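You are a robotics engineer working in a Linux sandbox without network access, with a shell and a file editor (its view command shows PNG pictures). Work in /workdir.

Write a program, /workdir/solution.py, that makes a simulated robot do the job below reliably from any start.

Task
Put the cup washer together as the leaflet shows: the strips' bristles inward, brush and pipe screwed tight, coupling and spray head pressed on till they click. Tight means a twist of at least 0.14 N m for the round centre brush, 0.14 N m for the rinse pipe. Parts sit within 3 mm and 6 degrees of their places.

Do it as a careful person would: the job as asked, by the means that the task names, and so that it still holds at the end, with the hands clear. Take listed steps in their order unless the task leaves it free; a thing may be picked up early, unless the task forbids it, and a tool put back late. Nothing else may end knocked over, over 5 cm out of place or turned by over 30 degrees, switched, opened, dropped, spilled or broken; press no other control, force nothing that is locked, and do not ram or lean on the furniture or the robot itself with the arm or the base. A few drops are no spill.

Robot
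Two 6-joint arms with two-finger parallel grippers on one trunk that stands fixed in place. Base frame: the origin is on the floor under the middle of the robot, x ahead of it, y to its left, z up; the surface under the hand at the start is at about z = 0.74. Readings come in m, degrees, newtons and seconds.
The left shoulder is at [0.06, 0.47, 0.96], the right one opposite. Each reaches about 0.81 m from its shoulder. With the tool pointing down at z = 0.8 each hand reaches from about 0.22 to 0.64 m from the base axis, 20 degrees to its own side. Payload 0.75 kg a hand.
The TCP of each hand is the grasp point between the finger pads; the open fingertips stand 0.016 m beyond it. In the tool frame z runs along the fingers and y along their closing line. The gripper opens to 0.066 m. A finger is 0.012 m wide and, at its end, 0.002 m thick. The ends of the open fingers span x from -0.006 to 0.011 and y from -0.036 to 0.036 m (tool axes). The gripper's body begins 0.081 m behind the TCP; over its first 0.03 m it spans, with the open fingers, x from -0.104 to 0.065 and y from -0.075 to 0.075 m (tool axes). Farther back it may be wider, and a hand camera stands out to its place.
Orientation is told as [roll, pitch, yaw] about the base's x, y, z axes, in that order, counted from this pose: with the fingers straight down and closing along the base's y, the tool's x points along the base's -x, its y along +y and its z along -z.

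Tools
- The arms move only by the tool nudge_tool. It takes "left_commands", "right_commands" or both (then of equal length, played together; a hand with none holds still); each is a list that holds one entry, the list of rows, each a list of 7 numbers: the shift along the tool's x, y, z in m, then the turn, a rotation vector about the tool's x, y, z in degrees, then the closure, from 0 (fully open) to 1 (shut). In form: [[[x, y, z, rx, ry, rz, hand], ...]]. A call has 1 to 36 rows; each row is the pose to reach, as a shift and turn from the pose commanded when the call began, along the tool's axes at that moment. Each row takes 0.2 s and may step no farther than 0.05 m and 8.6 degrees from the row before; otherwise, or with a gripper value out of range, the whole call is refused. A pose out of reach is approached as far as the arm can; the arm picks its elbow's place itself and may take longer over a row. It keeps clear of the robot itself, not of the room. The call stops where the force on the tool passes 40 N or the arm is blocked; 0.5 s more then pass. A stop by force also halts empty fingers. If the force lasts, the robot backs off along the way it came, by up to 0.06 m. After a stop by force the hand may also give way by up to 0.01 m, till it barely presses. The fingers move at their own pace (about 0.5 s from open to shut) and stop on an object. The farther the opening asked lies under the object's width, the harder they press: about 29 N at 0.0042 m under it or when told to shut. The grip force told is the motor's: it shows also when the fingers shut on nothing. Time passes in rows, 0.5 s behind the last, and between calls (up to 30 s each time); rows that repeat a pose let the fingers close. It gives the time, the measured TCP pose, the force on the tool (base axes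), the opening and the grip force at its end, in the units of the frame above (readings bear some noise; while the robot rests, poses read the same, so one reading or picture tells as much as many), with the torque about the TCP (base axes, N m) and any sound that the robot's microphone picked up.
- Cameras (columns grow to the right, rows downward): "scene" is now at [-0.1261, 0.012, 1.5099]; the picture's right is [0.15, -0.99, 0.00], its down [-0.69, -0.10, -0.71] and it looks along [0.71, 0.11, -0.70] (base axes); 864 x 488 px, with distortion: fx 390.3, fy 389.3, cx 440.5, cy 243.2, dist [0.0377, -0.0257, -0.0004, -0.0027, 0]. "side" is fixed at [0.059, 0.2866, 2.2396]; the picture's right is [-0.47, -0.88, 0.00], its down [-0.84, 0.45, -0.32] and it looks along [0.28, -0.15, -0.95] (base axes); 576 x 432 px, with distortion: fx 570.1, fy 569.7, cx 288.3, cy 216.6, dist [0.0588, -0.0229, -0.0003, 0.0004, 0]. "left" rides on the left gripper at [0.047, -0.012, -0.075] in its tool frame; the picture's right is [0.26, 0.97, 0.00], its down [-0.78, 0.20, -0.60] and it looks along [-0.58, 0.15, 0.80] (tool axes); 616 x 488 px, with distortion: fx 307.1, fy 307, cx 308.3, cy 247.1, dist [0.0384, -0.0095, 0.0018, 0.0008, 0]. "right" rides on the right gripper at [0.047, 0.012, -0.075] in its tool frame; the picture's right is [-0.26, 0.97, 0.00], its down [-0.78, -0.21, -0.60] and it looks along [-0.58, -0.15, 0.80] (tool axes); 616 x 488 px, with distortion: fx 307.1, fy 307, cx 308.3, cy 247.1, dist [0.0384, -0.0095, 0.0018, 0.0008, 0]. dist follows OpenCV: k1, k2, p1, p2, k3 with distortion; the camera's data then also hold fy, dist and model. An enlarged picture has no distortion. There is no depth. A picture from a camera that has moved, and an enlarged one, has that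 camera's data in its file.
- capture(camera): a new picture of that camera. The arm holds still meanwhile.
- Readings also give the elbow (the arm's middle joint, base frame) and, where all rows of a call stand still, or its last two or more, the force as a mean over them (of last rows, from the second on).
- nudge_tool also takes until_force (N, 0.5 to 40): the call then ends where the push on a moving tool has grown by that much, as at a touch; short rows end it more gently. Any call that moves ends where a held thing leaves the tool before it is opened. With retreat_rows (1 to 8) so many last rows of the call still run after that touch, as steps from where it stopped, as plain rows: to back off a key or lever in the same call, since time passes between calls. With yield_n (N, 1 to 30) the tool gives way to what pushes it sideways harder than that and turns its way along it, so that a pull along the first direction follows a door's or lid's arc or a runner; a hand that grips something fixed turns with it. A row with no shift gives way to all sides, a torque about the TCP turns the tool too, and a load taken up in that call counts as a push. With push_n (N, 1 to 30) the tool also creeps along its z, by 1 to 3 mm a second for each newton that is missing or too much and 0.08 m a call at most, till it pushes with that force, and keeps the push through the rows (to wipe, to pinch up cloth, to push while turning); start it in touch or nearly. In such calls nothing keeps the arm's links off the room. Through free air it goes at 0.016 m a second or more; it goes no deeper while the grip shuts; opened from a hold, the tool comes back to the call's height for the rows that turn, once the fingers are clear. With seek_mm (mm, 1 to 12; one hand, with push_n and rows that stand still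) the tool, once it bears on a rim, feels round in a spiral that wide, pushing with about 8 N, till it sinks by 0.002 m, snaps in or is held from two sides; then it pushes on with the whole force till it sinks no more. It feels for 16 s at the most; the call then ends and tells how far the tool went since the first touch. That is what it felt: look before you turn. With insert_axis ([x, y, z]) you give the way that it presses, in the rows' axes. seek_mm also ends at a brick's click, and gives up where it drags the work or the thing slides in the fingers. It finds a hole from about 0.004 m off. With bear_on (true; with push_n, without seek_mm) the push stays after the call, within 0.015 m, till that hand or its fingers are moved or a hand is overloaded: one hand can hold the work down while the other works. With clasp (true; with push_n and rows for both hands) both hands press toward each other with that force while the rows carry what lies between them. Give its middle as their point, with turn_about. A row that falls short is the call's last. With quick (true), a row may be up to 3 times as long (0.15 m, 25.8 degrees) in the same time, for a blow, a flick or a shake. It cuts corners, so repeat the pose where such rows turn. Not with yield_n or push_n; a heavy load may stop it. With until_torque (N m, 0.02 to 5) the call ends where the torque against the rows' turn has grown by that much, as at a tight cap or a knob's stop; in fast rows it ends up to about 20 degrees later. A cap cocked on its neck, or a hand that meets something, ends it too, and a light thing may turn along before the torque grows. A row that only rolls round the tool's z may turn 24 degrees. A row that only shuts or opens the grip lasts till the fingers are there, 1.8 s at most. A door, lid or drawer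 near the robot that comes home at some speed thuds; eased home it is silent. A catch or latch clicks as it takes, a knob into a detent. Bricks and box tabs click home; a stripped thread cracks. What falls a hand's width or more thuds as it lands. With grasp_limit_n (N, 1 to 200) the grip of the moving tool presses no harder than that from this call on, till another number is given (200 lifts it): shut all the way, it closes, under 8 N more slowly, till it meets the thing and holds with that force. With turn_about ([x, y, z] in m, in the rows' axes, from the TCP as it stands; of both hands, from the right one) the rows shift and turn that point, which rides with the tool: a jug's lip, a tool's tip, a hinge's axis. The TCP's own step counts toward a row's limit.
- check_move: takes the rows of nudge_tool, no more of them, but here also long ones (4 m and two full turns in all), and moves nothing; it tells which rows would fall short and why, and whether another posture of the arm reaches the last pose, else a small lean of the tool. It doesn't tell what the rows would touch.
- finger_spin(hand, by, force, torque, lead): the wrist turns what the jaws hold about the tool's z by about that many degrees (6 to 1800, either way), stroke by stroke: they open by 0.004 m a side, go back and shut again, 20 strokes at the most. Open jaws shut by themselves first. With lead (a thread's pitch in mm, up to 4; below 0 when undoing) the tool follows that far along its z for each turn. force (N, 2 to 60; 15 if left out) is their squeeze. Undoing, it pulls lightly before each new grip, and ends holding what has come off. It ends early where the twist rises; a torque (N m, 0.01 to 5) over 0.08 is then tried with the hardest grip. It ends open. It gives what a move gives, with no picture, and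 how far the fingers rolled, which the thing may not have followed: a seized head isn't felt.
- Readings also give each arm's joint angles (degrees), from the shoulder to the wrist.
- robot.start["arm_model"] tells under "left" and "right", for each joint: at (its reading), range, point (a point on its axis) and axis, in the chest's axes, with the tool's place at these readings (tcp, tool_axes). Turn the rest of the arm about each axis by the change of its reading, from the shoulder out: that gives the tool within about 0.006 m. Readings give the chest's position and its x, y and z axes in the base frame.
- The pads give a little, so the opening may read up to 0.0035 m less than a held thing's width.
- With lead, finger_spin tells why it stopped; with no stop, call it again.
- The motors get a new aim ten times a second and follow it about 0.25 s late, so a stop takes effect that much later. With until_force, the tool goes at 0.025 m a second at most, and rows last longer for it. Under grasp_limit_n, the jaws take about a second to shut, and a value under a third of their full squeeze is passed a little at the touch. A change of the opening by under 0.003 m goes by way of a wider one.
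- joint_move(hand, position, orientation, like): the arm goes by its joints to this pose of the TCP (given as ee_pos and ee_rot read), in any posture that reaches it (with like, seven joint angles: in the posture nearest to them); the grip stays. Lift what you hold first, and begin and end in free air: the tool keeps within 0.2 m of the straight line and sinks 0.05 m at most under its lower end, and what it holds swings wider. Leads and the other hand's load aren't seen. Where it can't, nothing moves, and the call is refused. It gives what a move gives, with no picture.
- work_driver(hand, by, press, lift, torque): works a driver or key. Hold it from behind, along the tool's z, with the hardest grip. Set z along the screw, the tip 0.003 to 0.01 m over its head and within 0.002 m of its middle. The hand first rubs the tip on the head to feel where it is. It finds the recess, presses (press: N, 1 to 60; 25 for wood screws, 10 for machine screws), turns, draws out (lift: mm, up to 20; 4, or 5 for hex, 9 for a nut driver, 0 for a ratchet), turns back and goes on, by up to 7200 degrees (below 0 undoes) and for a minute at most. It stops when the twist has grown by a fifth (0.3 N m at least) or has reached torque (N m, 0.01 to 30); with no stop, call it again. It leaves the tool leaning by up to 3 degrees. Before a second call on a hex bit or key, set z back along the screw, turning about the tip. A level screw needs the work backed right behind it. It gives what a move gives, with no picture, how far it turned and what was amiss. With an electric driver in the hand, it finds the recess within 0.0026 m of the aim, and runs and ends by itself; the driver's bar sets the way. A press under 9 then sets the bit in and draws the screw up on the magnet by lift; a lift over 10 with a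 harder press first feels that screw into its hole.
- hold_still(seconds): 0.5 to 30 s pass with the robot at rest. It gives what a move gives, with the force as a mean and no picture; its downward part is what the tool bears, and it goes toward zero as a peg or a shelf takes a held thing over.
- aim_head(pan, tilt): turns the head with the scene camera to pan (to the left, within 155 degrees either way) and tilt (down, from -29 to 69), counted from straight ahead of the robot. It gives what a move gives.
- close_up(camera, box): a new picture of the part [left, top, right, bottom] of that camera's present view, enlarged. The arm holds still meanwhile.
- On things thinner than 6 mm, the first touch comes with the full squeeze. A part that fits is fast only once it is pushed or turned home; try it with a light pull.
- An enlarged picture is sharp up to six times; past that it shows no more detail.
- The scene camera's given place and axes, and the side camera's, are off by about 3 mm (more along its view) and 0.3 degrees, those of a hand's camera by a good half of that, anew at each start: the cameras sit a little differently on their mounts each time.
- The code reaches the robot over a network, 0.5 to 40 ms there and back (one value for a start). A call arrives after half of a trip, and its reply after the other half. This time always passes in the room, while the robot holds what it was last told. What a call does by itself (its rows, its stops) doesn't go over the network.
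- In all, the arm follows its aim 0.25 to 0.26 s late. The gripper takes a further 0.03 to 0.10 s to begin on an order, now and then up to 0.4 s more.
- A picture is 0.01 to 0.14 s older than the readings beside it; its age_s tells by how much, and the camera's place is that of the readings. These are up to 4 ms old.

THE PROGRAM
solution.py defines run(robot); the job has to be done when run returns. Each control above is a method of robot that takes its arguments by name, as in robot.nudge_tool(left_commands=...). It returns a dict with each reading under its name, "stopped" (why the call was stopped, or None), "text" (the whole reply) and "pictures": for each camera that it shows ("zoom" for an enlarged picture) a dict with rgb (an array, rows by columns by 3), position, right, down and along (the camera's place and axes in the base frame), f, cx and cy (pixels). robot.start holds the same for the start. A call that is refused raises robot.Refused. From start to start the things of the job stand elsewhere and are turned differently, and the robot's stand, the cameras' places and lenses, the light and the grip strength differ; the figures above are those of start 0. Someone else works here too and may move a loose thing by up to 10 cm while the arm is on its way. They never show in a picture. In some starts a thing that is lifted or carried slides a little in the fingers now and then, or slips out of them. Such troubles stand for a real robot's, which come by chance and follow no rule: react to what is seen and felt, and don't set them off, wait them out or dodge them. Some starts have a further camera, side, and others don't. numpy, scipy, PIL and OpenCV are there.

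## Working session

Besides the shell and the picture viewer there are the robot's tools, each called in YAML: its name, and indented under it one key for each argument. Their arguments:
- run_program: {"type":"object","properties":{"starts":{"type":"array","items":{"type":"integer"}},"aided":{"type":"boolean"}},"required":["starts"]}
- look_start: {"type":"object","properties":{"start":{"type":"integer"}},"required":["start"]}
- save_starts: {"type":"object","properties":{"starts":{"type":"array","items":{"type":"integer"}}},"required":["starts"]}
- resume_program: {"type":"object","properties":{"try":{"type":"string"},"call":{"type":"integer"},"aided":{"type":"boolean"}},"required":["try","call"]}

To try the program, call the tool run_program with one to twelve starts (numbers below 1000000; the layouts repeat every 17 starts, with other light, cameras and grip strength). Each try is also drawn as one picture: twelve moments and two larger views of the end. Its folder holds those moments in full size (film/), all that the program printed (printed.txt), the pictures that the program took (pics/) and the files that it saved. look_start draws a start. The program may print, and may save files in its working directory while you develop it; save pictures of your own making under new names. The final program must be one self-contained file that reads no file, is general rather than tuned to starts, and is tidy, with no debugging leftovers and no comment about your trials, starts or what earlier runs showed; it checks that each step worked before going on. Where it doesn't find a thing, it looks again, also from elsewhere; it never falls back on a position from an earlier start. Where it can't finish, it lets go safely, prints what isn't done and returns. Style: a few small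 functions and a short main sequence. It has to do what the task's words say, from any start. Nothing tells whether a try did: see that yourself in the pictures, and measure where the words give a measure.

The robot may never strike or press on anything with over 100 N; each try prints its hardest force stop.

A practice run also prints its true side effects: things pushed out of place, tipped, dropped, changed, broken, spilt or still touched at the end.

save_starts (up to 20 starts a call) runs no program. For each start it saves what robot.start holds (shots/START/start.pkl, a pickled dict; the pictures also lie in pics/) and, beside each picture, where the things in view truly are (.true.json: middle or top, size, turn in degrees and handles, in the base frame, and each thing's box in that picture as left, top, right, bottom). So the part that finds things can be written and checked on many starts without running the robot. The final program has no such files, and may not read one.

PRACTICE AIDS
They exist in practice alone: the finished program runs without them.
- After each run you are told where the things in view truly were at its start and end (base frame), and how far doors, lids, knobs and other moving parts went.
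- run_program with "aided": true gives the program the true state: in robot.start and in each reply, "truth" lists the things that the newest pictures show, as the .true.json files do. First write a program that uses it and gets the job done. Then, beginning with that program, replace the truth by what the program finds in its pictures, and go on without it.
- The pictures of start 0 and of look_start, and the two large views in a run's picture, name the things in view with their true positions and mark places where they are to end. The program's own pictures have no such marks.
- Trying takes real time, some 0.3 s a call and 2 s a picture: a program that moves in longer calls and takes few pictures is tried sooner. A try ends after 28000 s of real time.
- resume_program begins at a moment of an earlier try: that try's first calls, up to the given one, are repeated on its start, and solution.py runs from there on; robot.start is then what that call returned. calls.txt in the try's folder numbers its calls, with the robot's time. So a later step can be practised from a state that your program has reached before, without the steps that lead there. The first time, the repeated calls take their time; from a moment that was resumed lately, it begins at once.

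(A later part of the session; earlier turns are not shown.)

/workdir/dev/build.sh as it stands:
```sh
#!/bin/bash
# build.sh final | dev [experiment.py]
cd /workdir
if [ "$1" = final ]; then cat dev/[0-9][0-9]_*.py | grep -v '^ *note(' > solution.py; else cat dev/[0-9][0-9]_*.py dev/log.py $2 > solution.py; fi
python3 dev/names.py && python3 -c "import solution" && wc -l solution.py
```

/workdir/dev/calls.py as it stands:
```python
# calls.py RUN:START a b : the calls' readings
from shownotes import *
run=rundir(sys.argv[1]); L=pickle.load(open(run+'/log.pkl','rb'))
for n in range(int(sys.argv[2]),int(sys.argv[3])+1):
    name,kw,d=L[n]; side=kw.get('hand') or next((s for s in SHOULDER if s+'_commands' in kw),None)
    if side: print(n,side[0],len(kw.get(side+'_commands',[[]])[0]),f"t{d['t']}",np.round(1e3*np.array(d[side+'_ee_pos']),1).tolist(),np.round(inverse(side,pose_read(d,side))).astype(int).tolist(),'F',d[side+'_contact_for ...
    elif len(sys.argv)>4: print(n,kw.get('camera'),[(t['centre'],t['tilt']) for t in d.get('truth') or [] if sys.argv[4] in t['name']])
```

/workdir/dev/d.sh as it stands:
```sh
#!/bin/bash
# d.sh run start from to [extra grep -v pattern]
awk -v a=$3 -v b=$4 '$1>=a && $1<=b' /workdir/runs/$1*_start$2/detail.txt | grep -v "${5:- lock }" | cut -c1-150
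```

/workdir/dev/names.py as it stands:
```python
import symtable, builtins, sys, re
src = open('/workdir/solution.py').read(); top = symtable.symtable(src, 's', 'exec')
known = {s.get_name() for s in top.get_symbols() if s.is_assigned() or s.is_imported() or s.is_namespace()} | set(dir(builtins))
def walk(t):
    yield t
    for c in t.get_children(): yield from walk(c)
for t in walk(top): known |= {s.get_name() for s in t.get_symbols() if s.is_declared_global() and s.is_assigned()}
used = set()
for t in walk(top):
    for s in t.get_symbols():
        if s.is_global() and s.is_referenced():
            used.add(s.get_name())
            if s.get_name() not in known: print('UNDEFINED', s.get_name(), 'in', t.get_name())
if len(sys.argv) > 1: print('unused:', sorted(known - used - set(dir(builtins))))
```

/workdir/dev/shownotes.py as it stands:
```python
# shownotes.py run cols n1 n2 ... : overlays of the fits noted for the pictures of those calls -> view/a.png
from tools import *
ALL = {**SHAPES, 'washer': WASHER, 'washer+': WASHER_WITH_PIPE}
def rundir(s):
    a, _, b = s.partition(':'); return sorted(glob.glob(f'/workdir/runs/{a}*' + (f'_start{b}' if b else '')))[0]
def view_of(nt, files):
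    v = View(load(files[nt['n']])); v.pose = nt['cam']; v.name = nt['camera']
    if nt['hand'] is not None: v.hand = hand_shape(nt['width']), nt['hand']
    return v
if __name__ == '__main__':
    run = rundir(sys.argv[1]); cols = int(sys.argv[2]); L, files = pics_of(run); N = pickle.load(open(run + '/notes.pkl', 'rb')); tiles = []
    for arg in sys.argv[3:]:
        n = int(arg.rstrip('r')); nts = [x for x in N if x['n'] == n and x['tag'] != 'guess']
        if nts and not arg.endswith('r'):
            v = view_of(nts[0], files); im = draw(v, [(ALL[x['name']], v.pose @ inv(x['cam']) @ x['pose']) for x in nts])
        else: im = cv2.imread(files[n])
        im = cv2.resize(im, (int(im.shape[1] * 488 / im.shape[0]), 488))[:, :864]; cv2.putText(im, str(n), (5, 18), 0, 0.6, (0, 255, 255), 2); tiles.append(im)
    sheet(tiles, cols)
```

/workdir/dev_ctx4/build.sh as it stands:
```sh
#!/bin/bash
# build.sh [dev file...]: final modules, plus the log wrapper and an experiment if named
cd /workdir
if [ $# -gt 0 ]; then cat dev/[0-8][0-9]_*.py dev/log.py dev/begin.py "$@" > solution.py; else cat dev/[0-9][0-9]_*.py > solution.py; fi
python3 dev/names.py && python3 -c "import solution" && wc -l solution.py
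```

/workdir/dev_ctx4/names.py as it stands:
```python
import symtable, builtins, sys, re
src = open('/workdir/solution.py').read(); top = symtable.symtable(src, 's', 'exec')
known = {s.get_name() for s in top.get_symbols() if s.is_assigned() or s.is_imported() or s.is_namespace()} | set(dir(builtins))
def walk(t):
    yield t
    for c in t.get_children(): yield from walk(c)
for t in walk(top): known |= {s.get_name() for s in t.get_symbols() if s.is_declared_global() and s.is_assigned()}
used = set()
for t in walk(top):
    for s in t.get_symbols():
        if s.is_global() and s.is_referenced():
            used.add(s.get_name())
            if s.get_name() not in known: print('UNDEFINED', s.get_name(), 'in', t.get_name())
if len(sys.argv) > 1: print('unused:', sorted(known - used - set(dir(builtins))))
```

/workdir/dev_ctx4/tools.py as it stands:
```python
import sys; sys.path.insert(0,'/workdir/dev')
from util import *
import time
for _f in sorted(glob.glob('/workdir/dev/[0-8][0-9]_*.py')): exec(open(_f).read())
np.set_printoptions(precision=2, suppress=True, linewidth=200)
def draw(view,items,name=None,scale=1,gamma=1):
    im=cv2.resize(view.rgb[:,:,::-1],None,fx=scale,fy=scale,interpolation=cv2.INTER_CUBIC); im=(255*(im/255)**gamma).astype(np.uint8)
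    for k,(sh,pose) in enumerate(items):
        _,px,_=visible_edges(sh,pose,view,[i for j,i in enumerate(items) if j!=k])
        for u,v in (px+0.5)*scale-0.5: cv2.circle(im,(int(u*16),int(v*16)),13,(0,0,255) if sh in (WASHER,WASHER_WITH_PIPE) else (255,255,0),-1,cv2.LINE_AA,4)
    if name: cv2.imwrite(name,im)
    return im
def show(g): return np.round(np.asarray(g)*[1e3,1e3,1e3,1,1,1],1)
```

run_program:
  starts: [43]
  aided: true

```text
start 43: the program ran to its end; ended at 266 s after 124 calls; force stops 0; side effects: none; picture: runs/020_start43/film.png
truly, at the start (base frame, m): blue cup washer middle [0.448, 0.07, 0.817], turned -86.0 degrees; brush strip middle [0.458, 0.432, 0.826], turned -93.0 degrees; brush strip middle [0.455, 0.38, 0.826], turned -93.0 degrees; brush strip middle [0.453, 0.328, 0.826], turned -93.0 degrees; brush strip middle [0.451, 0.276, 0.826], turned -93.0 degrees; grey pot ring middle [0.326, 0.32, 0.757], turned 79.0 degrees; drain sieve middle [0.292, 0.022, 0.754], turned 173.0 degrees; orange tablet cage middle [0.605, 0.062, 0.759], turned 145.0 degrees; white valve sleeve middle [0.383, -0.314, 0.753], turned -55.0 degrees; green cup rest middle [0.344, -0.174, 0.749], turned -28.0 degrees; round centre brush middle [0.479, -0.209, 0.831], turned 90.0 degrees; brass hose coupling middle [0.294, 0.176, 0.768], turned -14.0 degrees; rinse pipe middle [0.479, -0.299, 0.818], turned 90.0 degrees; yellow spray head middle [0.323, -0.288, 0.751], turned -87.0 degrees; peg holder middle [0.479, -0.251, 0.755], turned -90.0 degrees; mustard dip middle [0.315, -0.44, 0.751], turned -93.0 degrees
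truly, at the end (base frame, m): blue cup washer middle [0.396, 0.049, 0.817], turned -92.0 degrees; brush strip middle [0.458, 0.432, 0.826], turned -93.0 degrees; brush strip middle [0.455, 0.38, 0.826], turned -93.0 degrees; brush strip middle [0.453, 0.328, 0.826], turned -93.0 degrees; brush strip middle [0.451, 0.276, 0.826], turned -93.0 degrees; grey pot ring middle [0.326, 0.32, 0.757], turned 79.0 degrees; drain sieve middle [0.27, 0.02, 0.754], turned 173.0 degrees; orange tablet cage middle [0.341, 0.024, 0.793], turned -144.0 degrees; white valve sleeve middle [0.383, -0.314, 0.753], turned -55.0 degrees; green cup rest middle [0.344, -0.174, 0.749], turned -28.0 degrees; round centre brush middle [0.479, -0.209, 0.831], turned 90.0 degrees; brass hose coupling middle [0.27, -0.039, 0.768], turned 166.0 degrees; rinse pipe middle [0.479, -0.299, 0.818], turned 90.0 degrees; yellow spray head middle [0.323, -0.288, 0.751], turned -87.0 degrees; herb dip middle [0.315, -0.535, 0.751], turned -89.0 degrees; mustard dip middle [0.315, -0.44, 0.751], turned -93.0 degrees
```

```bash
cd /workdir && cat runs/020_start43/printed.txt; dev/d.sh 020 43 0 200 | grep -v "slid" | cut -c1-120; dev/build.sh dev
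```

```text
29 t81 STEP cage
29 t81 plan 0.4 ['socket'] 4 ['sieve', 'coupling']
29 t81 aside sieve right [0.268 0.02]
31 t90 spot r sieve 0.78 [1.2 0.2 -1.6 -0 -0.1 -0]
33 t91 spot r sieve 0.74 [0.3 -0.4 -0.3 -0 -0.1 -0]
35 t94 took right sieve 0.0107 0.012
48 t121 plan 0.28 ['socket'] 4 ['coupling']
48 t121 aside coupling left [0.268 -0.04]
50 t128 spot l coupling 0.72 [3.7 -1.3 0.3 0 -0 0]
52 t130 spot l coupling 0.71 [0 0.2 0.2 0 -0 0]
54 t134 took left coupling 0.0273 0.028
71 t172 plan 0.17 ['socket'] 4 []
78 t185 took right socket 0.0319 0.031
79 t186 dragged [3.7 -0.5 0 0.4 -0.5 -0.1] [-7.73 -2.07 0] 0.0319
80 t188 dragged [3.2 -0.5 -0 0.2 -0.4 -0.4] [-8.65 -1.96 0] 0.0319
81 t190 dragged [1.9 0.2 0 0.1 -0.3 0] [-9.44 -1.84 0] 0.0319
88 t202 towed [3.7 -1.3 0 0 0 -1.8]
88 t202 hold cage left 30 0.024
90 t209 spot l cage 0.65 [1.2 -2.6 0.3 -0 -0 -0]
93 t212 spot l cage 0.68 [-0.1 0.6 0.4 0 -0 -0]
96 t217 took left cage 0.0226 0.024
102 t232 held l cage 0.75 [-0.8 -0.2 -0.9 0.3 -0 -0.1]
103 t232 refine r cage 0.95 [-0.9 -0.5 0.9 0.3 -0.1 0] 
104 t232 refine s cage 0.00 [0 0 0 0 0 0] 
104 t232 = [-1.8 -1.8 40.3] lean [0.1 -0.4] yaw 135
108 t238 held l cage 0.74 [0.8 0.4 -0.9 -0.6 0.5 0]
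109 t238 refine r cage 0.93 [-0.8 -0.2 1.2 0.2 -0.1 0.2] 
110 t238 refine s cage 0.00 [-0 -0 -0 0 0 0] 
110 t238 = [-1.8 -0.4 17.7] lean [0.1 0.6] yaw 135
114 t246 entered [0.1 0.9 -10.2 0.6 0.2 -0.3]
119 t252 refine l cage 0.74 [0.2 -0.3 -0.3 -0.9 1.3 0] 
120 t252 refine r cage 0.85 [-0.2 -0.3 0.4 -0.2 -0.2 0] 
121 t252 refine s cage 0.00 [0 0 0 0 0 0] 
121 t252 inspected [-0.4 -0.4 0.1] lean [1.5 -0] yaw -0 0.31
124 t266 END cpu 32
1924 solution.py
```

run_program:
  starts: [102,104,107,108,109,110,112,113,114,115,117,118]
  aided: true

```text
start 102: the program ran to its end; ended at 333 s after 193 calls; force stops 0; side effects: none; picture: runs/021_start102/film.png
truly, at the start (base frame, m): blue cup washer middle [0.483, 0.097, 0.817], turned -178.0 degrees; brush strip middle [0.654, 0.472, 0.826], turned -114.0 degrees; brush strip middle [0.633, 0.424, 0.826], turned -114.0 degrees; brush strip middle [0.611, 0.377, 0.826], turned -114.0 degrees; brush strip middle [0.59, 0.329, 0.826], turned -114.0 degrees; grey pot ring middle [0.405, 0.35, 0.757], turned -15.0 degrees; drain sieve middle [0.403, -0.091, 0.754], turned -177.0 degrees; orange tablet cage middle [0.431, -0.043, 0.759], turned -11.0 degrees; white valve sleeve middle [0.38, -0.311, 0.753], turned -26.0 degrees; green cup rest middle [0.374, -0.207, 0.749], turned 94.0 degrees; round centre brush middle [0.552, -0.07, 0.831], turned 63.0 degrees; brass hose coupling middle [0.29, 0.202, 0.768], turned -167.0 degrees; rinse pipe middle [0.512, -0.15, 0.818], turned 63.0 degrees; yellow spray head middle [0.283, -0.1, 0.751], turned 52.0 degrees; peg holder middle [0.533, -0.107, 0.755], turned -117.0 degrees; mustard dip middle [0.365, -0.39, 0.751], turned -93.0 degrees
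truly, at the end (base frame, m): blue cup washer middle [0.481, 0.103, 0.817], turned 179.0 degrees; brush strip middle [0.654, 0.472, 0.826], turned -114.0 degrees; brush strip middle [0.633, 0.424, 0.826], turned -114.0 degrees; brush strip middle [0.611, 0.377, 0.826], turned -114.0 degrees; brush strip middle [0.59, 0.329, 0.826], turned -114.0 degrees; grey pot ring middle [0.405, 0.35, 0.757], turned -15.0 degrees; drain sieve middle [0.365, 0.157, 0.788], turned 44.0 degrees; orange tablet cage middle [0.456, 0.157, 0.793], turned 28.0 degrees; white valve sleeve middle [0.38, -0.311, 0.753], turned -26.0 degrees; green cup rest middle [0.374, -0.207, 0.749], turned 94.0 degrees; round centre brush middle [0.552, -0.07, 0.831], turned 63.0 degrees; brass hose coupling middle [0.29, 0.202, 0.768], turned -167.0 degrees; rinse pipe middle [0.512, -0.15, 0.818], turned 63.0 degrees; yellow spray head middle [0.283, -0.1, 0.751], turned 52.0 degrees; herb dip middle [0.365, -0.485, 0.751], turned -89.0 degrees; brown pizza box right front ear middle [0.332, -0.641, 0.741], turned to -0.0 degrees (shut 90.0, open 0.0)
truly, parts that move: brown pizza box right front ear turns from 90 (shut) to 0 (open) degrees: -0 at the start, -0 to -0 on the way, -0 at the end
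98 Trouble: stopped in row 4 (left hand): the held thing left the tool; the commanded pose is now the measured one
128 Trouble: the fingers do not get round the coupling
142 Trouble: no hand can bring the coupling to its seat
151 Trouble: no hand can bring the coupling to its seat
160 Trouble: no hand can bring the coupling to its seat
169 Trouble: no hand can bring the coupling to its seat
178 Trouble: no hand can bring the coupling to its seat
187 Trouble: no hand can bring the coupling to its seat
193 Not done: coupling, brush, strip, strip, strip, strip, ring, pipe, sleeve, rest, head

start 104: the program ran to its end; ended at 1544 s after 827 calls; force stops 0; side effects: none; picture: runs/021_start104/film.png
truly, at the start (base frame, m): blue cup washer middle [0.527, 0.019, 0.817], turned 88.0 degrees; brush strip middle [0.475, 0.398, 0.826], turned -93.0 degrees; brush strip middle [0.473, 0.346, 0.826], turned -93.0 degrees; brush strip middle [0.47, 0.294, 0.826], turned -93.0 degrees; brush strip middle [0.468, 0.243, 0.826], turned -93.0 degrees; grey pot ring middle [0.344, 0.284, 0.757], turned -1.0 degrees; drain sieve middle [0.377, -0.178, 0.754], turned 44.0 degrees; orange tablet cage middle [0.283, 0.064, 0.759], turned 110.0 degrees; white valve sleeve middle [0.607, -0.404, 0.753], turned -6.0 degrees; green cup rest middle [0.393, -0.286, 0.749], turned -112.0 degrees; round centre brush middle [0.627, -0.23, 0.831], turned 110.0 degrees; brass hose coupling middle [0.395, 0.161, 0.768], turned -101.0 degrees; rinse pipe middle [0.658, -0.314, 0.818], turned 110.0 degrees; yellow spray head middle [0.403, -0.036, 0.751], turned 142.0 degrees; mustard dip middle [0.365, -0.49, 0.751], turned -93.0 degrees; brush strip holder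 middle [0.477, 0.32, 0.757], turned -93.0 degrees
truly, at the end (base frame, m): blue cup washer middle [0.387, 0.015, 0.817], turned 124.0 degrees; brush strip middle [0.414, -0.084, 0.844], turned 169.0 degrees; brush strip middle [0.432, 0.005, 0.844], turned -11.0 degrees; brush strip middle [0.379, -0.03, 0.844], turned 79.0 degrees; brush strip middle [0.468, -0.048, 0.844], turned -101.0 degrees; grey pot ring middle [0.422, -0.039, 0.901], turned 155.0 degrees; drain sieve middle [0.365, 0.142, 0.788], turned 124.0 degrees; orange tablet cage middle [0.417, 0.067, 0.793], turned -3.0 degrees; white valve sleeve middle [0.346, 0.077, 0.821], turned -62.0 degrees; green cup rest middle [0.393, -0.286, 0.749], turned -112.0 degrees; round centre brush middle [0.423, -0.039, 0.856], turned 131.0 degrees; brass hose coupling middle [0.275, 0.085, 0.808], turned -164.0 degrees; rinse pipe middle [0.346, 0.077, 0.849], turned 160.0 degrees; yellow spray head middle [0.293, -0.131, 0.751], turned 21.0 degrees; herb dip middle [0.365, -0.585, 0.751], turned -89.0 degrees; mustard dip middle [0.365, -0.49, 0.751], turned -93.0 degrees
758 Trouble: no hand can bring the rest to its seat
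767 Trouble: no hand can bring the rest to its seat
776 Trouble: no hand can bring the rest to its seat
785 Trouble: no hand can bring the rest to its seat
794 Trouble: no hand can bring the rest to its seat
803 Trouble: no hand can bring the rest to its seat
812 Trouble: no hand can bring the rest to its seat
821 Trouble: no hand can bring the rest to its seat
827 Not done: rest, head

start 107: the program ran to its end; ended at 1299 s after 729 calls; force stops 0; side effects: none; picture: runs/021_start107/film.png
truly, at the start (base frame, m): blue cup washer middle [0.499, 0.039, 0.817], turned -86.0 degrees; brush strip middle [0.618, 0.436, 0.826], turned -99.0 degrees; brush strip middle [0.61, 0.384, 0.826], turned -99.0 degrees; brush strip middle [0.602, 0.333, 0.826], turned -99.0 degrees; brush strip middle [0.594, 0.282, 0.826], turned -99.0 degrees; grey pot ring middle [0.433, 0.404, 0.757], turned -67.0 degrees; drain sieve middle [0.336, -0.028, 0.754], turned 131.0 degrees; orange tablet cage middle [0.701, 0.16, 0.759], turned -83.0 degrees; white valve sleeve middle [0.643, -0.101, 0.753], turned -48.0 degrees; green cup rest middle [0.408, -0.211, 0.749], turned 160.0 degrees; round centre brush middle [0.663, -0.223, 0.831], turned 71.0 degrees; brass hose coupling middle [0.359, 0.028, 0.768], turned 47.0 degrees; rinse pipe middle [0.633, -0.307, 0.818], turned 71.0 degrees; yellow spray head middle [0.374, 0.094, 0.751], turned -157.0 degrees; steel collar middle [0.64, 0.74, 0.761], turned 90.0 degrees; white bearing ring middle [0.64, 0.795, 0.767], turned 90.0 degrees
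truly, at the end (base frame, m): blue cup washer middle [0.42, 0.038, 0.817], turned -101.0 degrees; brush strip middle [0.395, 0.077, 0.844], turned 123.0 degrees; brush strip middle [0.407, 0.14, 0.844], turned 34.0 degrees; brush strip middle [0.457, 0.064, 0.844], turned -146.0 degrees; brush strip middle [0.471, 0.127, 0.844], turned -56.0 degrees; grey pot ring middle [0.434, 0.106, 0.911], turned -32.0 degrees; drain sieve middle [0.346, -0.067, 0.788], turned 63.0 degrees; orange tablet cage middle [0.362, 0.023, 0.793], turned -77.0 degrees; white valve sleeve middle [0.405, -0.034, 0.821], turned -74.0 degrees; green cup rest middle [0.406, -0.035, 0.843], turned 169.0 degrees; round centre brush middle [0.433, 0.103, 0.856], turned 112.0 degrees; brass hose coupling middle [0.449, -0.09, 0.808], turned -25.0 degrees; rinse pipe middle [0.405, -0.035, 0.849], turned 100.0 degrees; yellow spray head middle [0.405, -0.035, 0.908], turned -46.0 degrees; herb dip middle [0.415, -0.535, 0.751], turned -89.0 degrees; mustard dip middle [0.415, -0.44, 0.751], turned -93.0 degrees
729 The cup washer is put together.

start 108: the program ran to its end; ended at 1716 s after 887 calls; force stops 0; side effects: none; picture: runs/021_start108/film.png
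truly, at the start (base frame, m): blue cup washer middle [0.564, -0.006, 0.817], turned -116.0 degrees; brush strip middle [0.592, 0.391, 0.826], turned -90.0 degrees; brush strip middle [0.592, 0.339, 0.826], turned -90.0 degrees; brush strip middle [0.593, 0.287, 0.826], turned -90.0 degrees; brush strip middle [0.593, 0.235, 0.826], turned -90.0 degrees; grey pot ring middle [0.415, 0.257, 0.757], turned 98.0 degrees; drain sieve middle [0.305, 0.036, 0.754], turned 40.0 degrees; orange tablet cage middle [0.362, 0.022, 0.759], turned 24.0 degrees; white valve sleeve middle [0.299, -0.129, 0.753], turned -32.0 degrees; green cup rest middle [0.445, -0.366, 0.749], turned -12.0 degrees; round centre brush middle [0.57, -0.245, 0.831], turned 93.0 degrees; brass hose coupling middle [0.3, 0.22, 0.768], turned 93.0 degrees; rinse pipe middle [0.575, -0.334, 0.818], turned 93.0 degrees; yellow spray head middle [0.386, -0.155, 0.751], turned 65.0 degrees; steel collar middle [0.59, 0.69, 0.761], turned 90.0 degrees; white bearing ring middle [0.59, 0.745, 0.767], turned 90.0 degrees
truly, at the end (base frame, m): blue cup washer middle [0.387, 0.173, 0.817], turned -120.0 degrees; brush strip middle [0.375, 0.218, 0.844], turned 105.0 degrees; brush strip middle [0.431, 0.186, 0.844], turned -165.0 degrees; brush strip middle [0.407, 0.274, 0.844], turned 15.0 degrees; brush strip middle [0.463, 0.242, 0.844], turned -75.0 degrees; grey pot ring middle [0.419, 0.229, 0.901], turned 136.0 degrees; drain sieve middle [0.284, 0.096, 0.788], turned 38.0 degrees; orange tablet cage middle [0.327, 0.176, 0.793], turned 0.0 degrees; white valve sleeve middle [0.293, -0.255, 0.753], turned -122.0 degrees; green cup rest middle [0.445, -0.366, 0.749], turned -12.0 degrees;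 round centre brush middle [0.419, 0.231, 0.856], turned 67.0 degrees; brass hose coupling middle [0.375, 0.042, 0.808], turned -88.0 degrees; rinse pipe middle [0.575, -0.334, 0.818], turned 93.0 degrees; yellow spray head middle [0.476, -0.251, 0.751], turned 3.0 degrees; herb dip middle [0.365, -0.585, 0.751], turned -89.0 degrees; mustard dip middle [0.365, -0.49, 0.751], turned -93.0 degrees
576 Trouble: the pipe is not where it was seen
667 Trouble: no hand can bring the pipe to its seat
717 Trouble: the pipe is not where it was seen
745 Trouble: the pipe is not where it was seen
774 Trouble: the pipe is not seen
800 Trouble: the pipe is not where it was seen
860 Trouble: no hand can bring the pipe to its seat
881 Trouble: no hand can bring the pipe to its seat
887 Not done: pipe, sleeve, rest, head

start 109: the program ran to its end; ended at 1561 s after 907 calls; force stops 0; side effects: none; picture: runs/021_start109/film.png
truly, at the start (base frame, m): blue cup washer middle [0.493, -0.006, 0.817], turned 166.0 degrees; brush strip middle [0.578, 0.375, 0.826], turned -71.0 degrees; brush strip middle [0.595, 0.326, 0.826], turned -71.0 degrees; brush strip middle [0.612, 0.277, 0.826], turned -71.0 degrees; brush strip middle [0.629, 0.227, 0.826], turned -71.0 degrees; grey pot ring middle [0.436, 0.272, 0.757], turned 59.0 degrees; drain sieve middle [0.283, 0.059, 0.754], turned -152.0 degrees; orange tablet cage middle [0.539, -0.165, 0.759], turned -38.0 degrees; white valve sleeve middle [0.443, -0.179, 0.753], turned 177.0 degrees; green cup rest middle [0.361, -0.31, 0.749], turned -169.0 degrees; round centre brush middle [0.654, -0.205, 0.831], turned 73.0 degrees; brass hose coupling middle [0.274, -0.205, 0.768], turned -9.0 degrees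; rinse pipe middle [0.627, -0.291, 0.818], turned 73.0 degrees; yellow spray head middle [0.515, -0.289, 0.751], turned -97.0 degrees; peg holder middle [0.641, -0.245, 0.755], turned -107.0 degrees; mustard dip middle [0.365, -0.49, 0.751], turned -93.0 degrees
truly, at the end (base frame, m): blue cup washer middle [0.413, 0.123, 0.817], turned -164.0 degrees; brush strip middle [0.498, 0.181, 0.844], turned -30.0 degrees; brush strip middle [0.454, 0.102, 0.844], turned 151.0 degrees; brush strip middle [0.516, 0.119, 0.844], turned -119.0 degrees; brush strip middle [0.436, 0.163, 0.844], turned 61.0 degrees; grey pot ring middle [0.477, 0.141, 0.901], turned -90.0 degrees; drain sieve middle [0.286, 0.139, 0.788], turned 61.0 degrees; orange tablet cage middle [0.374, 0.167, 0.793], turned -71.0 degrees; white valve sleeve middle [0.342, 0.101, 0.821], turned 89.0 degrees; green cup rest middle [0.342, 0.101, 0.843], turned 106.0 degrees; round centre brush middle [0.477, 0.141, 0.856], turned 77.0 degrees; brass hose coupling middle [0.313, 0.037, 0.808], turned 151.0 degrees; rinse pipe middle [0.342, 0.102, 0.849], turned 119.0 degrees; yellow spray head middle [0.342, 0.102, 0.908], turned 53.0 degrees; herb dip middle [0.365, -0.585, 0.751], turned -89.0 degrees; mustard dip middle [0.365, -0.49, 0.751], turned -93.0 degrees
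470 Trouble: the strip can't be lined up with its seat
510 Trouble: the strip can't be lined up with its seat
554 Trouble: the strip can't be lined up with its seat
907 The cup washer is put together.

start 110: the program ran to its end; ended at 1485 s after 832 calls; force stops 0; side effects: none; picture: runs/021_start110/film.png
truly, at the start (base frame, m): blue cup washer middle [0.474, 0.133, 0.817], turned -86.0 degrees; brush strip middle [0.573, 0.505, 0.826], turned -96.0 degrees; brush strip middle [0.568, 0.453, 0.826], turned -96.0 degrees; brush strip middle [0.563, 0.402, 0.826], turned -96.0 degrees; brush strip middle [0.557, 0.35, 0.826], turned -96.0 degrees; grey pot ring middle [0.404, 0.477, 0.757], turned -149.0 degrees; drain sieve middle [0.603, 0.193, 0.754], turned -53.0 degrees; orange tablet cage middle [0.352, 0.163, 0.759], turned 179.0 degrees; white valve sleeve middle [0.288, -0.221, 0.753], turned 99.0 degrees; green cup rest middle [0.372, -0.1, 0.749], turned 16.0 degrees; round centre brush middle [0.557, -0.133, 0.831], turned 62.0 degrees; brass hose coupling middle [0.345, 0.025, 0.768], turned 112.0 degrees; rinse pipe middle [0.514, -0.212, 0.818], turned 62.0 degrees; yellow spray head middle [0.277, -0.092, 0.751], turned -139.0 degrees; peg holder middle [0.537, -0.17, 0.755], turned -118.0 degrees; mustard dip middle [0.365, -0.39, 0.751], turned -93.0 degrees
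truly, at the end (base frame, m): blue cup washer middle [0.369, 0.048, 0.817], turned -87.0 degrees; brush strip middle [0.399, 0.083, 0.844], turned -132.0 degrees; brush strip middle [0.332, 0.144, 0.844], turned 48.0 degrees; brush strip middle [0.335, 0.08, 0.844], turned 138.0 degrees; brush strip middle [0.397, 0.147, 0.844], turned -42.0 degrees; grey pot ring middle [0.366, 0.115, 0.901], turned 80.0 degrees; drain sieve middle [0.323, -0.072, 0.788], turned -78.0 degrees; orange tablet cage middle [0.317, 0.02, 0.793], turned -57.0 degrees; white valve sleeve middle [0.373, -0.026, 0.821], turned -49.0 degrees; green cup rest middle [0.373, -0.026, 0.843], turned -177.0 degrees; round centre brush middle [0.366, 0.114, 0.856], turned 95.0 degrees; brass hose coupling middle [0.429, -0.069, 0.808], turned 54.0 degrees; rinse pipe middle [0.372, -0.026, 0.849], turned 9.0 degrees; yellow spray head middle [0.372, -0.026, 0.908], turned -91.0 degrees; herb dip middle [0.365, -0.485, 0.751], turned -89.0 degrees; brown pizza box right front ear middle [0.332, -0.641, 0.741], turned to -0.0 degrees (shut 90.0, open 0.0)
truly, parts that move: brown pizza box right front ear turns from 90 (shut) to 0 (open) degrees: -0 at the start, -0 to -0 on the way, -0 at the end
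31 Trouble: the cage is not where it was seen
832 The cup washer is put together.

start 112: the program ran to its end; ended at 1524 s after 856 calls; force stops 0; side effects: none; picture: runs/021_start112/film.png
truly, at the start (base frame, m): blue cup washer middle [0.635, 0.096, 0.817], turned 177.0 degrees; brush strip middle [0.591, 0.42, 0.826], turned -89.0 degrees; brush strip middle [0.591, 0.368, 0.826], turned -89.0 degrees; brush strip middle [0.592, 0.316, 0.826], turned -89.0 degrees; brush strip middle [0.592, 0.264, 0.826], turned -89.0 degrees; grey pot ring middle [0.436, 0.338, 0.757], turned -156.0 degrees; drain sieve middle [0.405, -0.205, 0.754], turned 98.0 degrees; orange tablet cage middle [0.512, -0.113, 0.759], turned 18.0 degrees; white valve sleeve middle [0.744, -0.246, 0.753], turned 137.0 degrees; green cup rest middle [0.416, -0.297, 0.749], turned 15.0 degrees; round centre brush middle [0.656, -0.111, 0.831], turned 52.0 degrees; brass hose coupling middle [0.426, 0.141, 0.768], turned -129.0 degrees; rinse pipe middle [0.6, -0.182, 0.818], turned 52.0 degrees; yellow spray head middle [0.557, -0.289, 0.751], turned 34.0 degrees
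truly, at the end (base frame, m): blue cup washer middle [0.439, -0.005, 0.817], turned -92.0 degrees; brush strip middle [0.408, 0.029, 0.844], turned 133.0 degrees; brush strip middle [0.41, 0.094, 0.844], turned 43.0 degrees; brush strip middle [0.474, 0.092, 0.844], turned -47.0 degrees; brush strip middle [0.472, 0.028, 0.844], turned -137.0 degrees; grey pot ring middle [0.441, 0.061, 0.901], turned -83.0 degrees; drain sieve middle [0.383, -0.121, 0.788], turned -17.0 degrees; orange tablet cage middle [0.385, -0.03, 0.793], turned 178.0 degrees; white valve sleeve middle [0.437, -0.079, 0.821], turned -166.0 degrees; green cup rest middle [0.436, -0.08, 0.843], turned 178.0 degrees; round centre brush middle [0.441, 0.061, 0.856], turned 79.0 degrees; brass hose coupling middle [0.489, -0.127, 0.808], turned -171.0 degrees; rinse pipe middle [0.436, -0.079, 0.849], turned 66.0 degrees; yellow spray head middle [0.436, -0.079, 0.908], turned -103.0 degrees; herb dip middle [0.465, -0.535, 0.751], turned -89.0 degrees; mustard dip middle [0.465, -0.44, 0.751], turned -93.0 degrees
856 The cup washer is put together.

start 113: the program ran to its end; ended at 3402 s after 2142 calls; force stops 0; side effects: none; picture: runs/021_start113/film.png
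truly, at the start (base frame, m): blue cup washer middle [0.506, 0.082, 0.817], turned 174.0 degrees; brush strip middle [0.61, 0.402, 0.826], turned -96.0 degrees; brush strip middle [0.605, 0.35, 0.826], turned -96.0 degrees; brush strip middle [0.599, 0.299, 0.826], turned -96.0 degrees; brush strip middle [0.593, 0.247, 0.826], turned -96.0 degrees; grey pot ring middle [0.441, 0.353, 0.757], turned 81.0 degrees; drain sieve middle [0.289, 0.201, 0.754], turned -65.0 degrees; orange tablet cage middle [0.403, -0.217, 0.759], turned 161.0 degrees; white valve sleeve middle [0.309, -0.049, 0.753], turned -114.0 degrees; green cup rest middle [0.339, -0.316, 0.749], turned -74.0 degrees; round centre brush middle [0.596, -0.124, 0.831], turned 103.0 degrees; brass hose coupling middle [0.347, 0.225, 0.768], turned 86.0 degrees; rinse pipe middle [0.617, -0.212, 0.818], turned 103.0 degrees; yellow spray head middle [0.478, -0.11, 0.751], turned -97.0 degrees; peg holder middle [0.606, -0.165, 0.755], turned -77.0 degrees; mustard dip middle [0.365, -0.49, 0.751], turned -93.0 degrees
truly, at the end (base frame, m): blue cup washer middle [0.422, 0.036, 0.817], turned -121.0 degrees; brush strip middle [0.412, 0.082, 0.844], turned 104.0 degrees; brush strip middle [0.445, 0.137, 0.844], turned 14.0 degrees; brush strip middle [0.5, 0.104, 0.844], turned -76.0 degrees; brush strip middle [0.467, 0.049, 0.844], turned -166.0 degrees; grey pot ring middle [0.456, 0.093, 0.901], turned -160.0 degrees; drain sieve middle [0.317, -0.038, 0.788], turned 172.0 degrees; orange tablet cage middle [0.363, 0.042, 0.793], turned -31.0 degrees; white valve sleeve middle [0.384, -0.027, 0.821], turned -59.0 degrees; green cup rest middle [0.384, -0.027, 0.843], turned 149.0 degrees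; round centre brush middle [0.456, 0.093, 0.856], turned 150.0 degrees; brass hose coupling middle [0.407, -0.094, 0.808], turned 10.0 degrees; rinse pipe middle [0.384, -0.027, 0.849], turned 61.0 degrees; yellow spray head middle [0.457, -0.138, 0.751], turned -43.0 degrees; herb dip middle [0.365, -0.585, 0.751], turned -89.0 degrees; mustard dip middle [0.37, -0.486, 0.751], turned -93.0 degrees
94 Trouble: stopped in row 11 (left hand): the held thing left the tool; the commanded pose is now the measured one
221 Trouble: stopped in row 12 (right hand): the held thing left the tool; the commanded pose is now the measured one
915 Trouble: the head is not where it was seen
928 Trouble: the head is not where it was seen
1131 Trouble: the head does not go in
1325 Trouble: the head does not go in
1529 Trouble: the head does not go in
1736 Trouble: the head does not go in
1925 Trouble: the head does not go in
2122 Trouble: the head does not go in
2142 Not done: head

start 114: the program ran to its end; ended at 1553 s after 860 calls; force stops 0; side effects: none; picture: runs/021_start114/film.png
truly, at the start (base frame, m): blue cup washer middle [0.526, 0.017, 0.817], turned 165.0 degrees; brush strip middle [0.627, 0.399, 0.826], turned -102.0 degrees; brush strip middle [0.616, 0.348, 0.826], turned -102.0 degrees; brush strip middle [0.606, 0.297, 0.826], turned -102.0 degrees; brush strip middle [0.596, 0.246, 0.826], turned -102.0 degrees; grey pot ring middle [0.368, 0.324, 0.757], turned 172.0 degrees; drain sieve middle [0.295, -0.294, 0.754], turned -24.0 degrees; orange tablet cage middle [0.431, -0.129, 0.759], turned -168.0 degrees; white valve sleeve middle [0.33, 0.078, 0.753], turned 85.0 degrees; green cup rest middle [0.384, -0.38, 0.749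], turned -5.0 degrees; round centre brush middle [0.61, -0.271, 0.831], turned 56.0 degrees; brass hose coupling middle [0.467, 0.173, 0.768], turned 143.0 degrees; rinse pipe middle [0.559, -0.345, 0.818], turned 56.0 degrees; yellow spray head middle [0.535, -0.145, 0.751], turned -15.0 degrees; steel collar middle [0.59, 0.69, 0.761], turned 90.0 degrees; white bearing ring middle [0.59, 0.745, 0.767], turned 90.0 degrees
truly, at the end (base frame, m): blue cup washer middle [0.393, 0.043, 0.817], turned -121.0 degrees; brush strip middle [0.383, 0.089, 0.844], turned 104.0 degrees; brush strip middle [0.416, 0.144, 0.844], turned 14.0 degrees; brush strip middle [0.438, 0.056, 0.844], turned -166.0 degrees; brush strip middle [0.472, 0.111, 0.844], turned -76.0 degrees; grey pot ring middle [0.427, 0.1, 0.901], turned 36.0 degrees; drain sieve middle [0.288, -0.031, 0.788], turned -31.0 degrees; orange tablet cage middle [0.334, 0.048, 0.793], turned -149.0 degrees; white valve sleeve middle [0.355, -0.021, 0.821], turned 40.0 degrees; green cup rest middle [0.355, -0.02, 0.843], turned -121.0 degrees; round centre brush middle [0.427, 0.1, 0.856], turned 16.0 degrees; brass hose coupling middle [0.378, -0.087, 0.808], turned -179.0 degrees; rinse pipe middle [0.355, -0.02, 0.849], turned -74.0 degrees; yellow spray head middle [0.355, -0.02, 0.908], turned 13.0 degrees; herb dip middle [0.365, -0.585, 0.751], turned -89.0 degrees; mustard dip middle [0.365, -0.49, 0.751], turned -93.0 degrees
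767 Trouble: the rest is not where it was seen
860 The cup washer is put together.

start 115: the program ran to its end; ended at 1733 s after 985 calls; force stops 0; side effects: none; picture: runs/021_start115/film.png
truly, at the start (base frame, m): blue cup washer middle [0.528, 0.032, 0.817], turned 40.0 degrees; brush strip middle [0.549, 0.388, 0.826], turned -115.0 degrees; brush strip middle [0.528, 0.34, 0.826], turned -115.0 degrees; brush strip middle [0.506, 0.293, 0.826], turned -115.0 degrees; brush strip middle [0.485, 0.246, 0.826], turned -115.0 degrees; grey pot ring middle [0.356, 0.359, 0.757], turned 95.0 degrees; drain sieve middle [0.29, -0.309, 0.754], turned -2.0 degrees; orange tablet cage middle [0.328, -0.11, 0.759], turned 66.0 degrees; white valve sleeve middle [0.644, -0.434, 0.753], turned 85.0 degrees; green cup rest middle [0.495, -0.243, 0.749], turned 55.0 degrees; round centre brush middle [0.638, -0.248, 0.831], turned 95.0 degrees; brass hose coupling middle [0.38, -0.218, 0.768], turned 32.0 degrees; rinse pipe middle [0.645, -0.338, 0.818], turned 95.0 degrees; yellow spray head middle [0.279, -0.216, 0.751], turned -10.0 degrees; brush strip holder middle [0.523, 0.314, 0.757], turned -115.0 degrees; mustard dip middle [0.365, -0.49, 0.751], turned -93.0 degrees
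truly, at the end (base frame, m): blue cup washer middle [0.36, -0.036, 0.817], turned 106.0 degrees; brush strip middle [0.418, -0.121, 0.844], turned -119.0 degrees; brush strip middle [0.338, -0.077, 0.844], turned 61.0 degrees; brush strip middle [0.4, -0.06, 0.844], turned -29.0 degrees; brush strip middle [0.356, -0.139, 0.844], turned 151.0 degrees; grey pot ring middle [0.378, -0.099, 0.901], turned -171.0 degrees; drain sieve middle [0.377, 0.092, 0.788], turned -135.0 degrees; orange tablet cage middle [0.404, 0.004, 0.793], turned -8.0 degrees; white valve sleeve middle [0.339, 0.034, 0.821], turned 56.0 degrees; green cup rest middle [0.34, 0.034, 0.843], turned 106.0 degrees; round centre brush middle [0.378, -0.1, 0.856], turned -179.0 degrees; brass hose coupling middle [0.275, 0.064, 0.808], turned -45.0 degrees; rinse pipe middle [0.339, 0.035, 0.849], turned 124.0 degrees; yellow spray head middle [0.339, 0.035, 0.908], turned -143.0 degrees; herb dip middle [0.365, -0.585, 0.751], turned -89.0 degrees; mustard dip middle [0.365, -0.49, 0.751], turned -93.0 degrees
583 Trouble: the strip does not go in
985 The cup washer is put together.

start 117: the program ran to its end; ended at 1460 s after 820 calls; force stops 0; side effects: none; picture: runs/021_start117/film.png
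truly, at the start (base frame, m): blue cup washer middle [0.491, 0.068, 0.817], turned -3.0 degrees; brush strip middle [0.661, 0.379, 0.826], turned -96.0 degrees; brush strip middle [0.656, 0.327, 0.826], turned -96.0 degrees; brush strip middle [0.651, 0.275, 0.826], turned -96.0 degrees; brush strip middle [0.645, 0.224, 0.826], turned -96.0 degrees; grey pot ring middle [0.435, 0.294, 0.757], turned 6.0 degrees; drain sieve middle [0.384, -0.103, 0.754], turned -49.0 degrees; orange tablet cage middle [0.433, -0.059, 0.759], turned 89.0 degrees; white valve sleeve middle [0.463, -0.268, 0.753], turned -143.0 degrees; green cup rest middle [0.323, -0.354, 0.749], turned -54.0 degrees; round centre brush middle [0.612, -0.149, 0.831], turned 69.0 degrees; brass hose coupling middle [0.297, 0.135, 0.768], turned -157.0 degrees; rinse pipe middle [0.579, -0.233, 0.818], turned 69.0 degrees; yellow spray head middle [0.405, -0.25, 0.751], turned -139.0 degrees; white bearing ring middle [0.59, 0.745, 0.767], turned 90.0 degrees; steel collar middle [0.59, 0.69, 0.761], turned 90.0 degrees
truly, at the end (base frame, m): blue cup washer middle [0.41, -0.004, 0.817], turned -57.0 degrees; brush strip middle [0.33, 0.06, 0.844], turned 78.0 degrees; brush strip middle [0.383, 0.096, 0.844], turned -12.0 degrees; brush strip middle [0.365, 0.007, 0.844], turned 168.0 degrees; brush strip middle [0.419, 0.042, 0.844], turned -102.0 degrees; grey pot ring middle [0.374, 0.051, 0.901], turned -85.0 degrees; drain sieve middle [0.431, -0.131, 0.788], turned 119.0 degrees; orange tablet cage middle [0.38, -0.055, 0.793], turned -99.0 degrees; white valve sleeve middle [0.451, -0.066, 0.821], turned 113.0 degrees; green cup rest middle [0.451, -0.066, 0.843], turned 124.0 degrees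; round centre brush middle [0.374, 0.051, 0.856], turned 84.0 degrees; brass hose coupling middle [0.522, -0.075, 0.808], turned 160.0 degrees; rinse pipe middle [0.451, -0.066, 0.849], turned 93.0 degrees; yellow spray head middle [0.451, -0.066, 0.908], turned 13.0 degrees; herb dip middle [0.365, -0.585, 0.751], turned -89.0 degrees; mustard dip middle [0.365, -0.49, 0.751], turned -93.0 degrees
39 Trouble: stopped in row 2 (right hand): the held thing left the tool; the commanded pose is now the measured one
547 Trouble: stopped in row 25 (left hand): the held thing left the tool; the commanded pose is now the measured one
820 The cup washer is put together.

start 118: the program ran to its end; ended at 1388 s after 756 calls; force stops 0; side effects: none; picture: runs/021_start118/film.png
truly, at the start (base frame, m): blue cup washer middle [0.448, 0.106, 0.817], turned -89.0 degrees; brush strip middle [0.549, 0.462, 0.826], turned -80.0 degrees; brush strip middle [0.559, 0.411, 0.826], turned -80.0 degrees; brush strip middle [0.568, 0.36, 0.826], turned -80.0 degrees; brush strip middle [0.578, 0.309, 0.826], turned -80.0 degrees; grey pot ring middle [0.385, 0.408, 0.757], turned 96.0 degrees; drain sieve middle [0.288, -0.031, 0.754], turned 85.0 degrees; orange tablet cage middle [0.586, 0.198, 0.759], turned -29.0 degrees; white valve sleeve middle [0.578, -0.085, 0.753], turned -158.0 degrees; green cup rest middle [0.301, -0.155, 0.749], turned -16.0 degrees; round centre brush middle [0.433, -0.128, 0.831], turned 107.0 degrees; brass hose coupling middle [0.32, 0.185, 0.768], turned 17.0 degrees; rinse pipe middle [0.459, -0.214, 0.818], turned 107.0 degrees; yellow spray head middle [0.301, -0.275, 0.751], turned 171.0 degrees; peg holder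 middle [0.445, -0.168, 0.755], turned -73.0 degrees; mustard dip middle [0.315, -0.39, 0.751], turned -93.0 degrees
truly, at the end (base frame, m): blue cup washer middle [0.378, 0.054, 0.817], turned -117.0 degrees; brush strip middle [0.364, 0.099, 0.844], turned 108.0 degrees; brush strip middle [0.394, 0.155, 0.844], turned 18.0 degrees; brush strip middle [0.451, 0.126, 0.844], turned -72.0 degrees; brush strip middle [0.421, 0.069, 0.844], turned -162.0 degrees; grey pot ring middle [0.408, 0.113, 0.901], turned -52.0 degrees; drain sieve middle [0.278, -0.027, 0.788], turned 55.0 degrees; orange tablet cage middle [0.318, 0.056, 0.793], turned 109.0 degrees; white valve sleeve middle [0.344, -0.011, 0.821], turned -157.0 degrees; green cup rest middle [0.344, -0.012, 0.843], turned -118.0 degrees; round centre brush middle [0.408, 0.112, 0.856], turned 49.0 degrees; brass hose coupling middle [0.37, -0.078, 0.808], turned 65.0 degrees; rinse pipe middle [0.344, -0.012, 0.849], turned -116.0 degrees; yellow spray head middle [0.344, -0.012, 0.908], turned -21.0 degrees; herb dip middle [0.315, -0.485, 0.751], turned -89.0 degrees; brown pizza box right front ear middle [0.282, -0.641, 0.741], turned to -0.0 degrees (shut 90.0, open 0.0)
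truly, parts that move: brown pizza box right front ear turns from 90 (shut) to 0 (open) degrees: -0 at the start, -0 to -0 on the way, -0 at the end
756 The cup washer is put together.
```

```bash
cd /workdir
dev/d.sh 021 102 60 145 | grep -v "slid\|held" | cut -c1-130; python3 dev/calls.py 021:102 120 128 | cut -c1-140
```

```text
61 t113 took left sieve 0.0106 0.012
68 t130 refine r sieve 0.61 [1.2 0.3 0.9 -0 -0.6 0.3] 
69 t130 refine s sieve 0.70 [0 0.2 -0.2 -0.2 -0.5 0.2] 
69 t130 = [4.8 -3.4 34.2] lean [-1.8 -0.2] yaw 0
73 t134 refine r sieve 0.60 [1 0.3 0.8 -0.5 -1 0.2] 
74 t134 refine s sieve 0.70 [0.1 0.6 -0.2 0.1 -0.4 0.2] 
74 t134 = [1 -0.3 11.4] lean [0.2 -0.3] yaw 0
80 t144 entered [-0.6 1.2 -4.6 0.4 0.1 0.2]
85 t149 refine l sieve 0.76 [-2.4 -0.4 -1 0.2 2.2 0] 
86 t149 refine r sieve 0.44 [1 0.1 1.2 -0.2 0.9 0] 
87 t149 refine s sieve 0.71 [0.1 0.3 0.1 -0 -0.1 0] 
87 t149 inspected [1.2 -0 0.3] lean [-3 0] yaw -0 0.6
90 t165 STEP coupling
90 t165 hold coupling left 0 0.028
92 t171 spot l coupling 0.46 [5.2 -1.1 -1.1 0.7 -4.5 -0]
94 t173 spot l coupling 0.44 [1.4 -0.3 -2.3 0.4 -4.4 -0]
96 t176 took left coupling 0.0245 0.028
115 t214 STEP coupling
115 t214 hold coupling left 10 0.028
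117 t221 spot l coupling 0.46 [-2.2 18.6 -2.3 -4.5 -0.6 0]
119 t223 spot l coupling 0.40 [-0.4 1.6 -2.9 -6.2 -0.5 -0]
122 t226 spot l coupling 0.45 [1.4 -0.6 -2 -3.9 -1.7 0]
128 t236 PRINT Trouble: the fingers do not get round the coupling
142 t259 STEP coupling
142 t259 PRINT Trouble: no hand can bring the coupling to its seat
120 l 5 t225.0 [357.8, 63.0, 838.2] [-50, 30, 93, -14, 44, 51] F [0.1, -0.1, -0.6] w 0.0441 0.1 
121 l 4 t226.3 [356.6, 63.3, 837.8] [-50, 30, 93, -14, 44, 51] F [-0.1, 0.8, -0.3] w 0.0441 0.0 
123 l 8 t228.8 [354.7, 60.3, 790.8] [-50, 34, 98, -22, 32, 61] F [0.7, -0.7, 0.4] w 0.0441 0.0 
124 l 4 t230.1 [355.2, 61.0, 790.6] [-50, 34, 98, -22, 32, 60] F [-0.2, -0.3, 2.3] w 0.0441 0.4 
125 l 4 t231.6 [354.9, 61.5, 790.5] [-50, 34, 98, -22, 32, 61] F [-2.1, 0.8, 5.4] w 0.0443 0.8 
126 l 4 t233.0 [355.0, 61.5, 790.5] [-50, 34, 98, -22, 32, 61] F [-2.3, 2.8, 4.3] w 0.0441 0.2 
127 l 4 t234.4 [356.3, 60.7, 790.4] [-50, 34, 98, -22, 32, 61] F [-1.8, 3.0, 7.5] w 0.0443 0.5 
128 l 4 t235.7 [356.3, 60.9, 790.3] [-49, 34, 98, -23, 31, 61] F [-2.4, 1.2, 9.1] w 0.0443 1.1 
```

```bash
cd /workdir && for d in runs/021*; do echo $d $(tail -1 $d/detail.txt) $(stat -c %y $d/solution.py | cut -c12-19) $(stat -c %y $d/log.pkl | cut -c12-19); done; export OMP_NUM_THREADS=1; python3 dev/shownotes.py 021:102 3 92 94 110r 117 119 122
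```

```text
runs/021_start102 193 t333 END cpu 73 17:21:21 17:34:21
runs/021_start104 827 t1544 END cpu 151 17:22:08 18:20:10
runs/021_start107 729 t1299 END cpu 103 17:22:12 18:12:51
runs/021_start108 887 t1716 END cpu 192 17:20:38 18:25:07
runs/021_start109 907 t1561 END cpu 122 17:20:39 18:21:04
runs/021_start110 832 t1485 END cpu 112 17:22:14 18:19:15
runs/021_start112 856 t1524 END cpu 122 17:20:40 18:18:36
runs/021_start113 2142 t3402 END cpu 225 17:21:18 19:54:59
runs/021_start114 860 t1552 END cpu 111 17:20:40 18:19:03
runs/021_start115 985 t1733 END cpu 124 17:22:09 18:28:50
runs/021_start117 820 t1460 END cpu 106 17:21:24 18:16:45
runs/021_start118 756 t1388 END cpu 102 17:21:20 18:14:53Traceback (most recent call last):
  File "/workdir/dev/shownotes.py", line 16, in <module>
    else: im = cv2.imread(files[n])
                          ~~~~~^^^
KeyError: 110
```

```bash
cd /workdir
export OMP_NUM_THREADS=1; python3 dev/calls.py 021:102 97 116 "coupling" | cut -c1-140 | grep -v " [lr] "; python3 dev/shownotes.py 021:102 3 92 94 117 119 122 14r
```

```text
107 scene [([0.29, 0.202, 0.768], 0)]
108 scene [([0.29, 0.202, 0.768], 0)]
109 scene [([0.29, 0.202, 0.768], 0)]
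111 left [([0.29, 0.202, 0.768], 0)]
114 right [([0.29, 0.202, 0.768], 0)]
```

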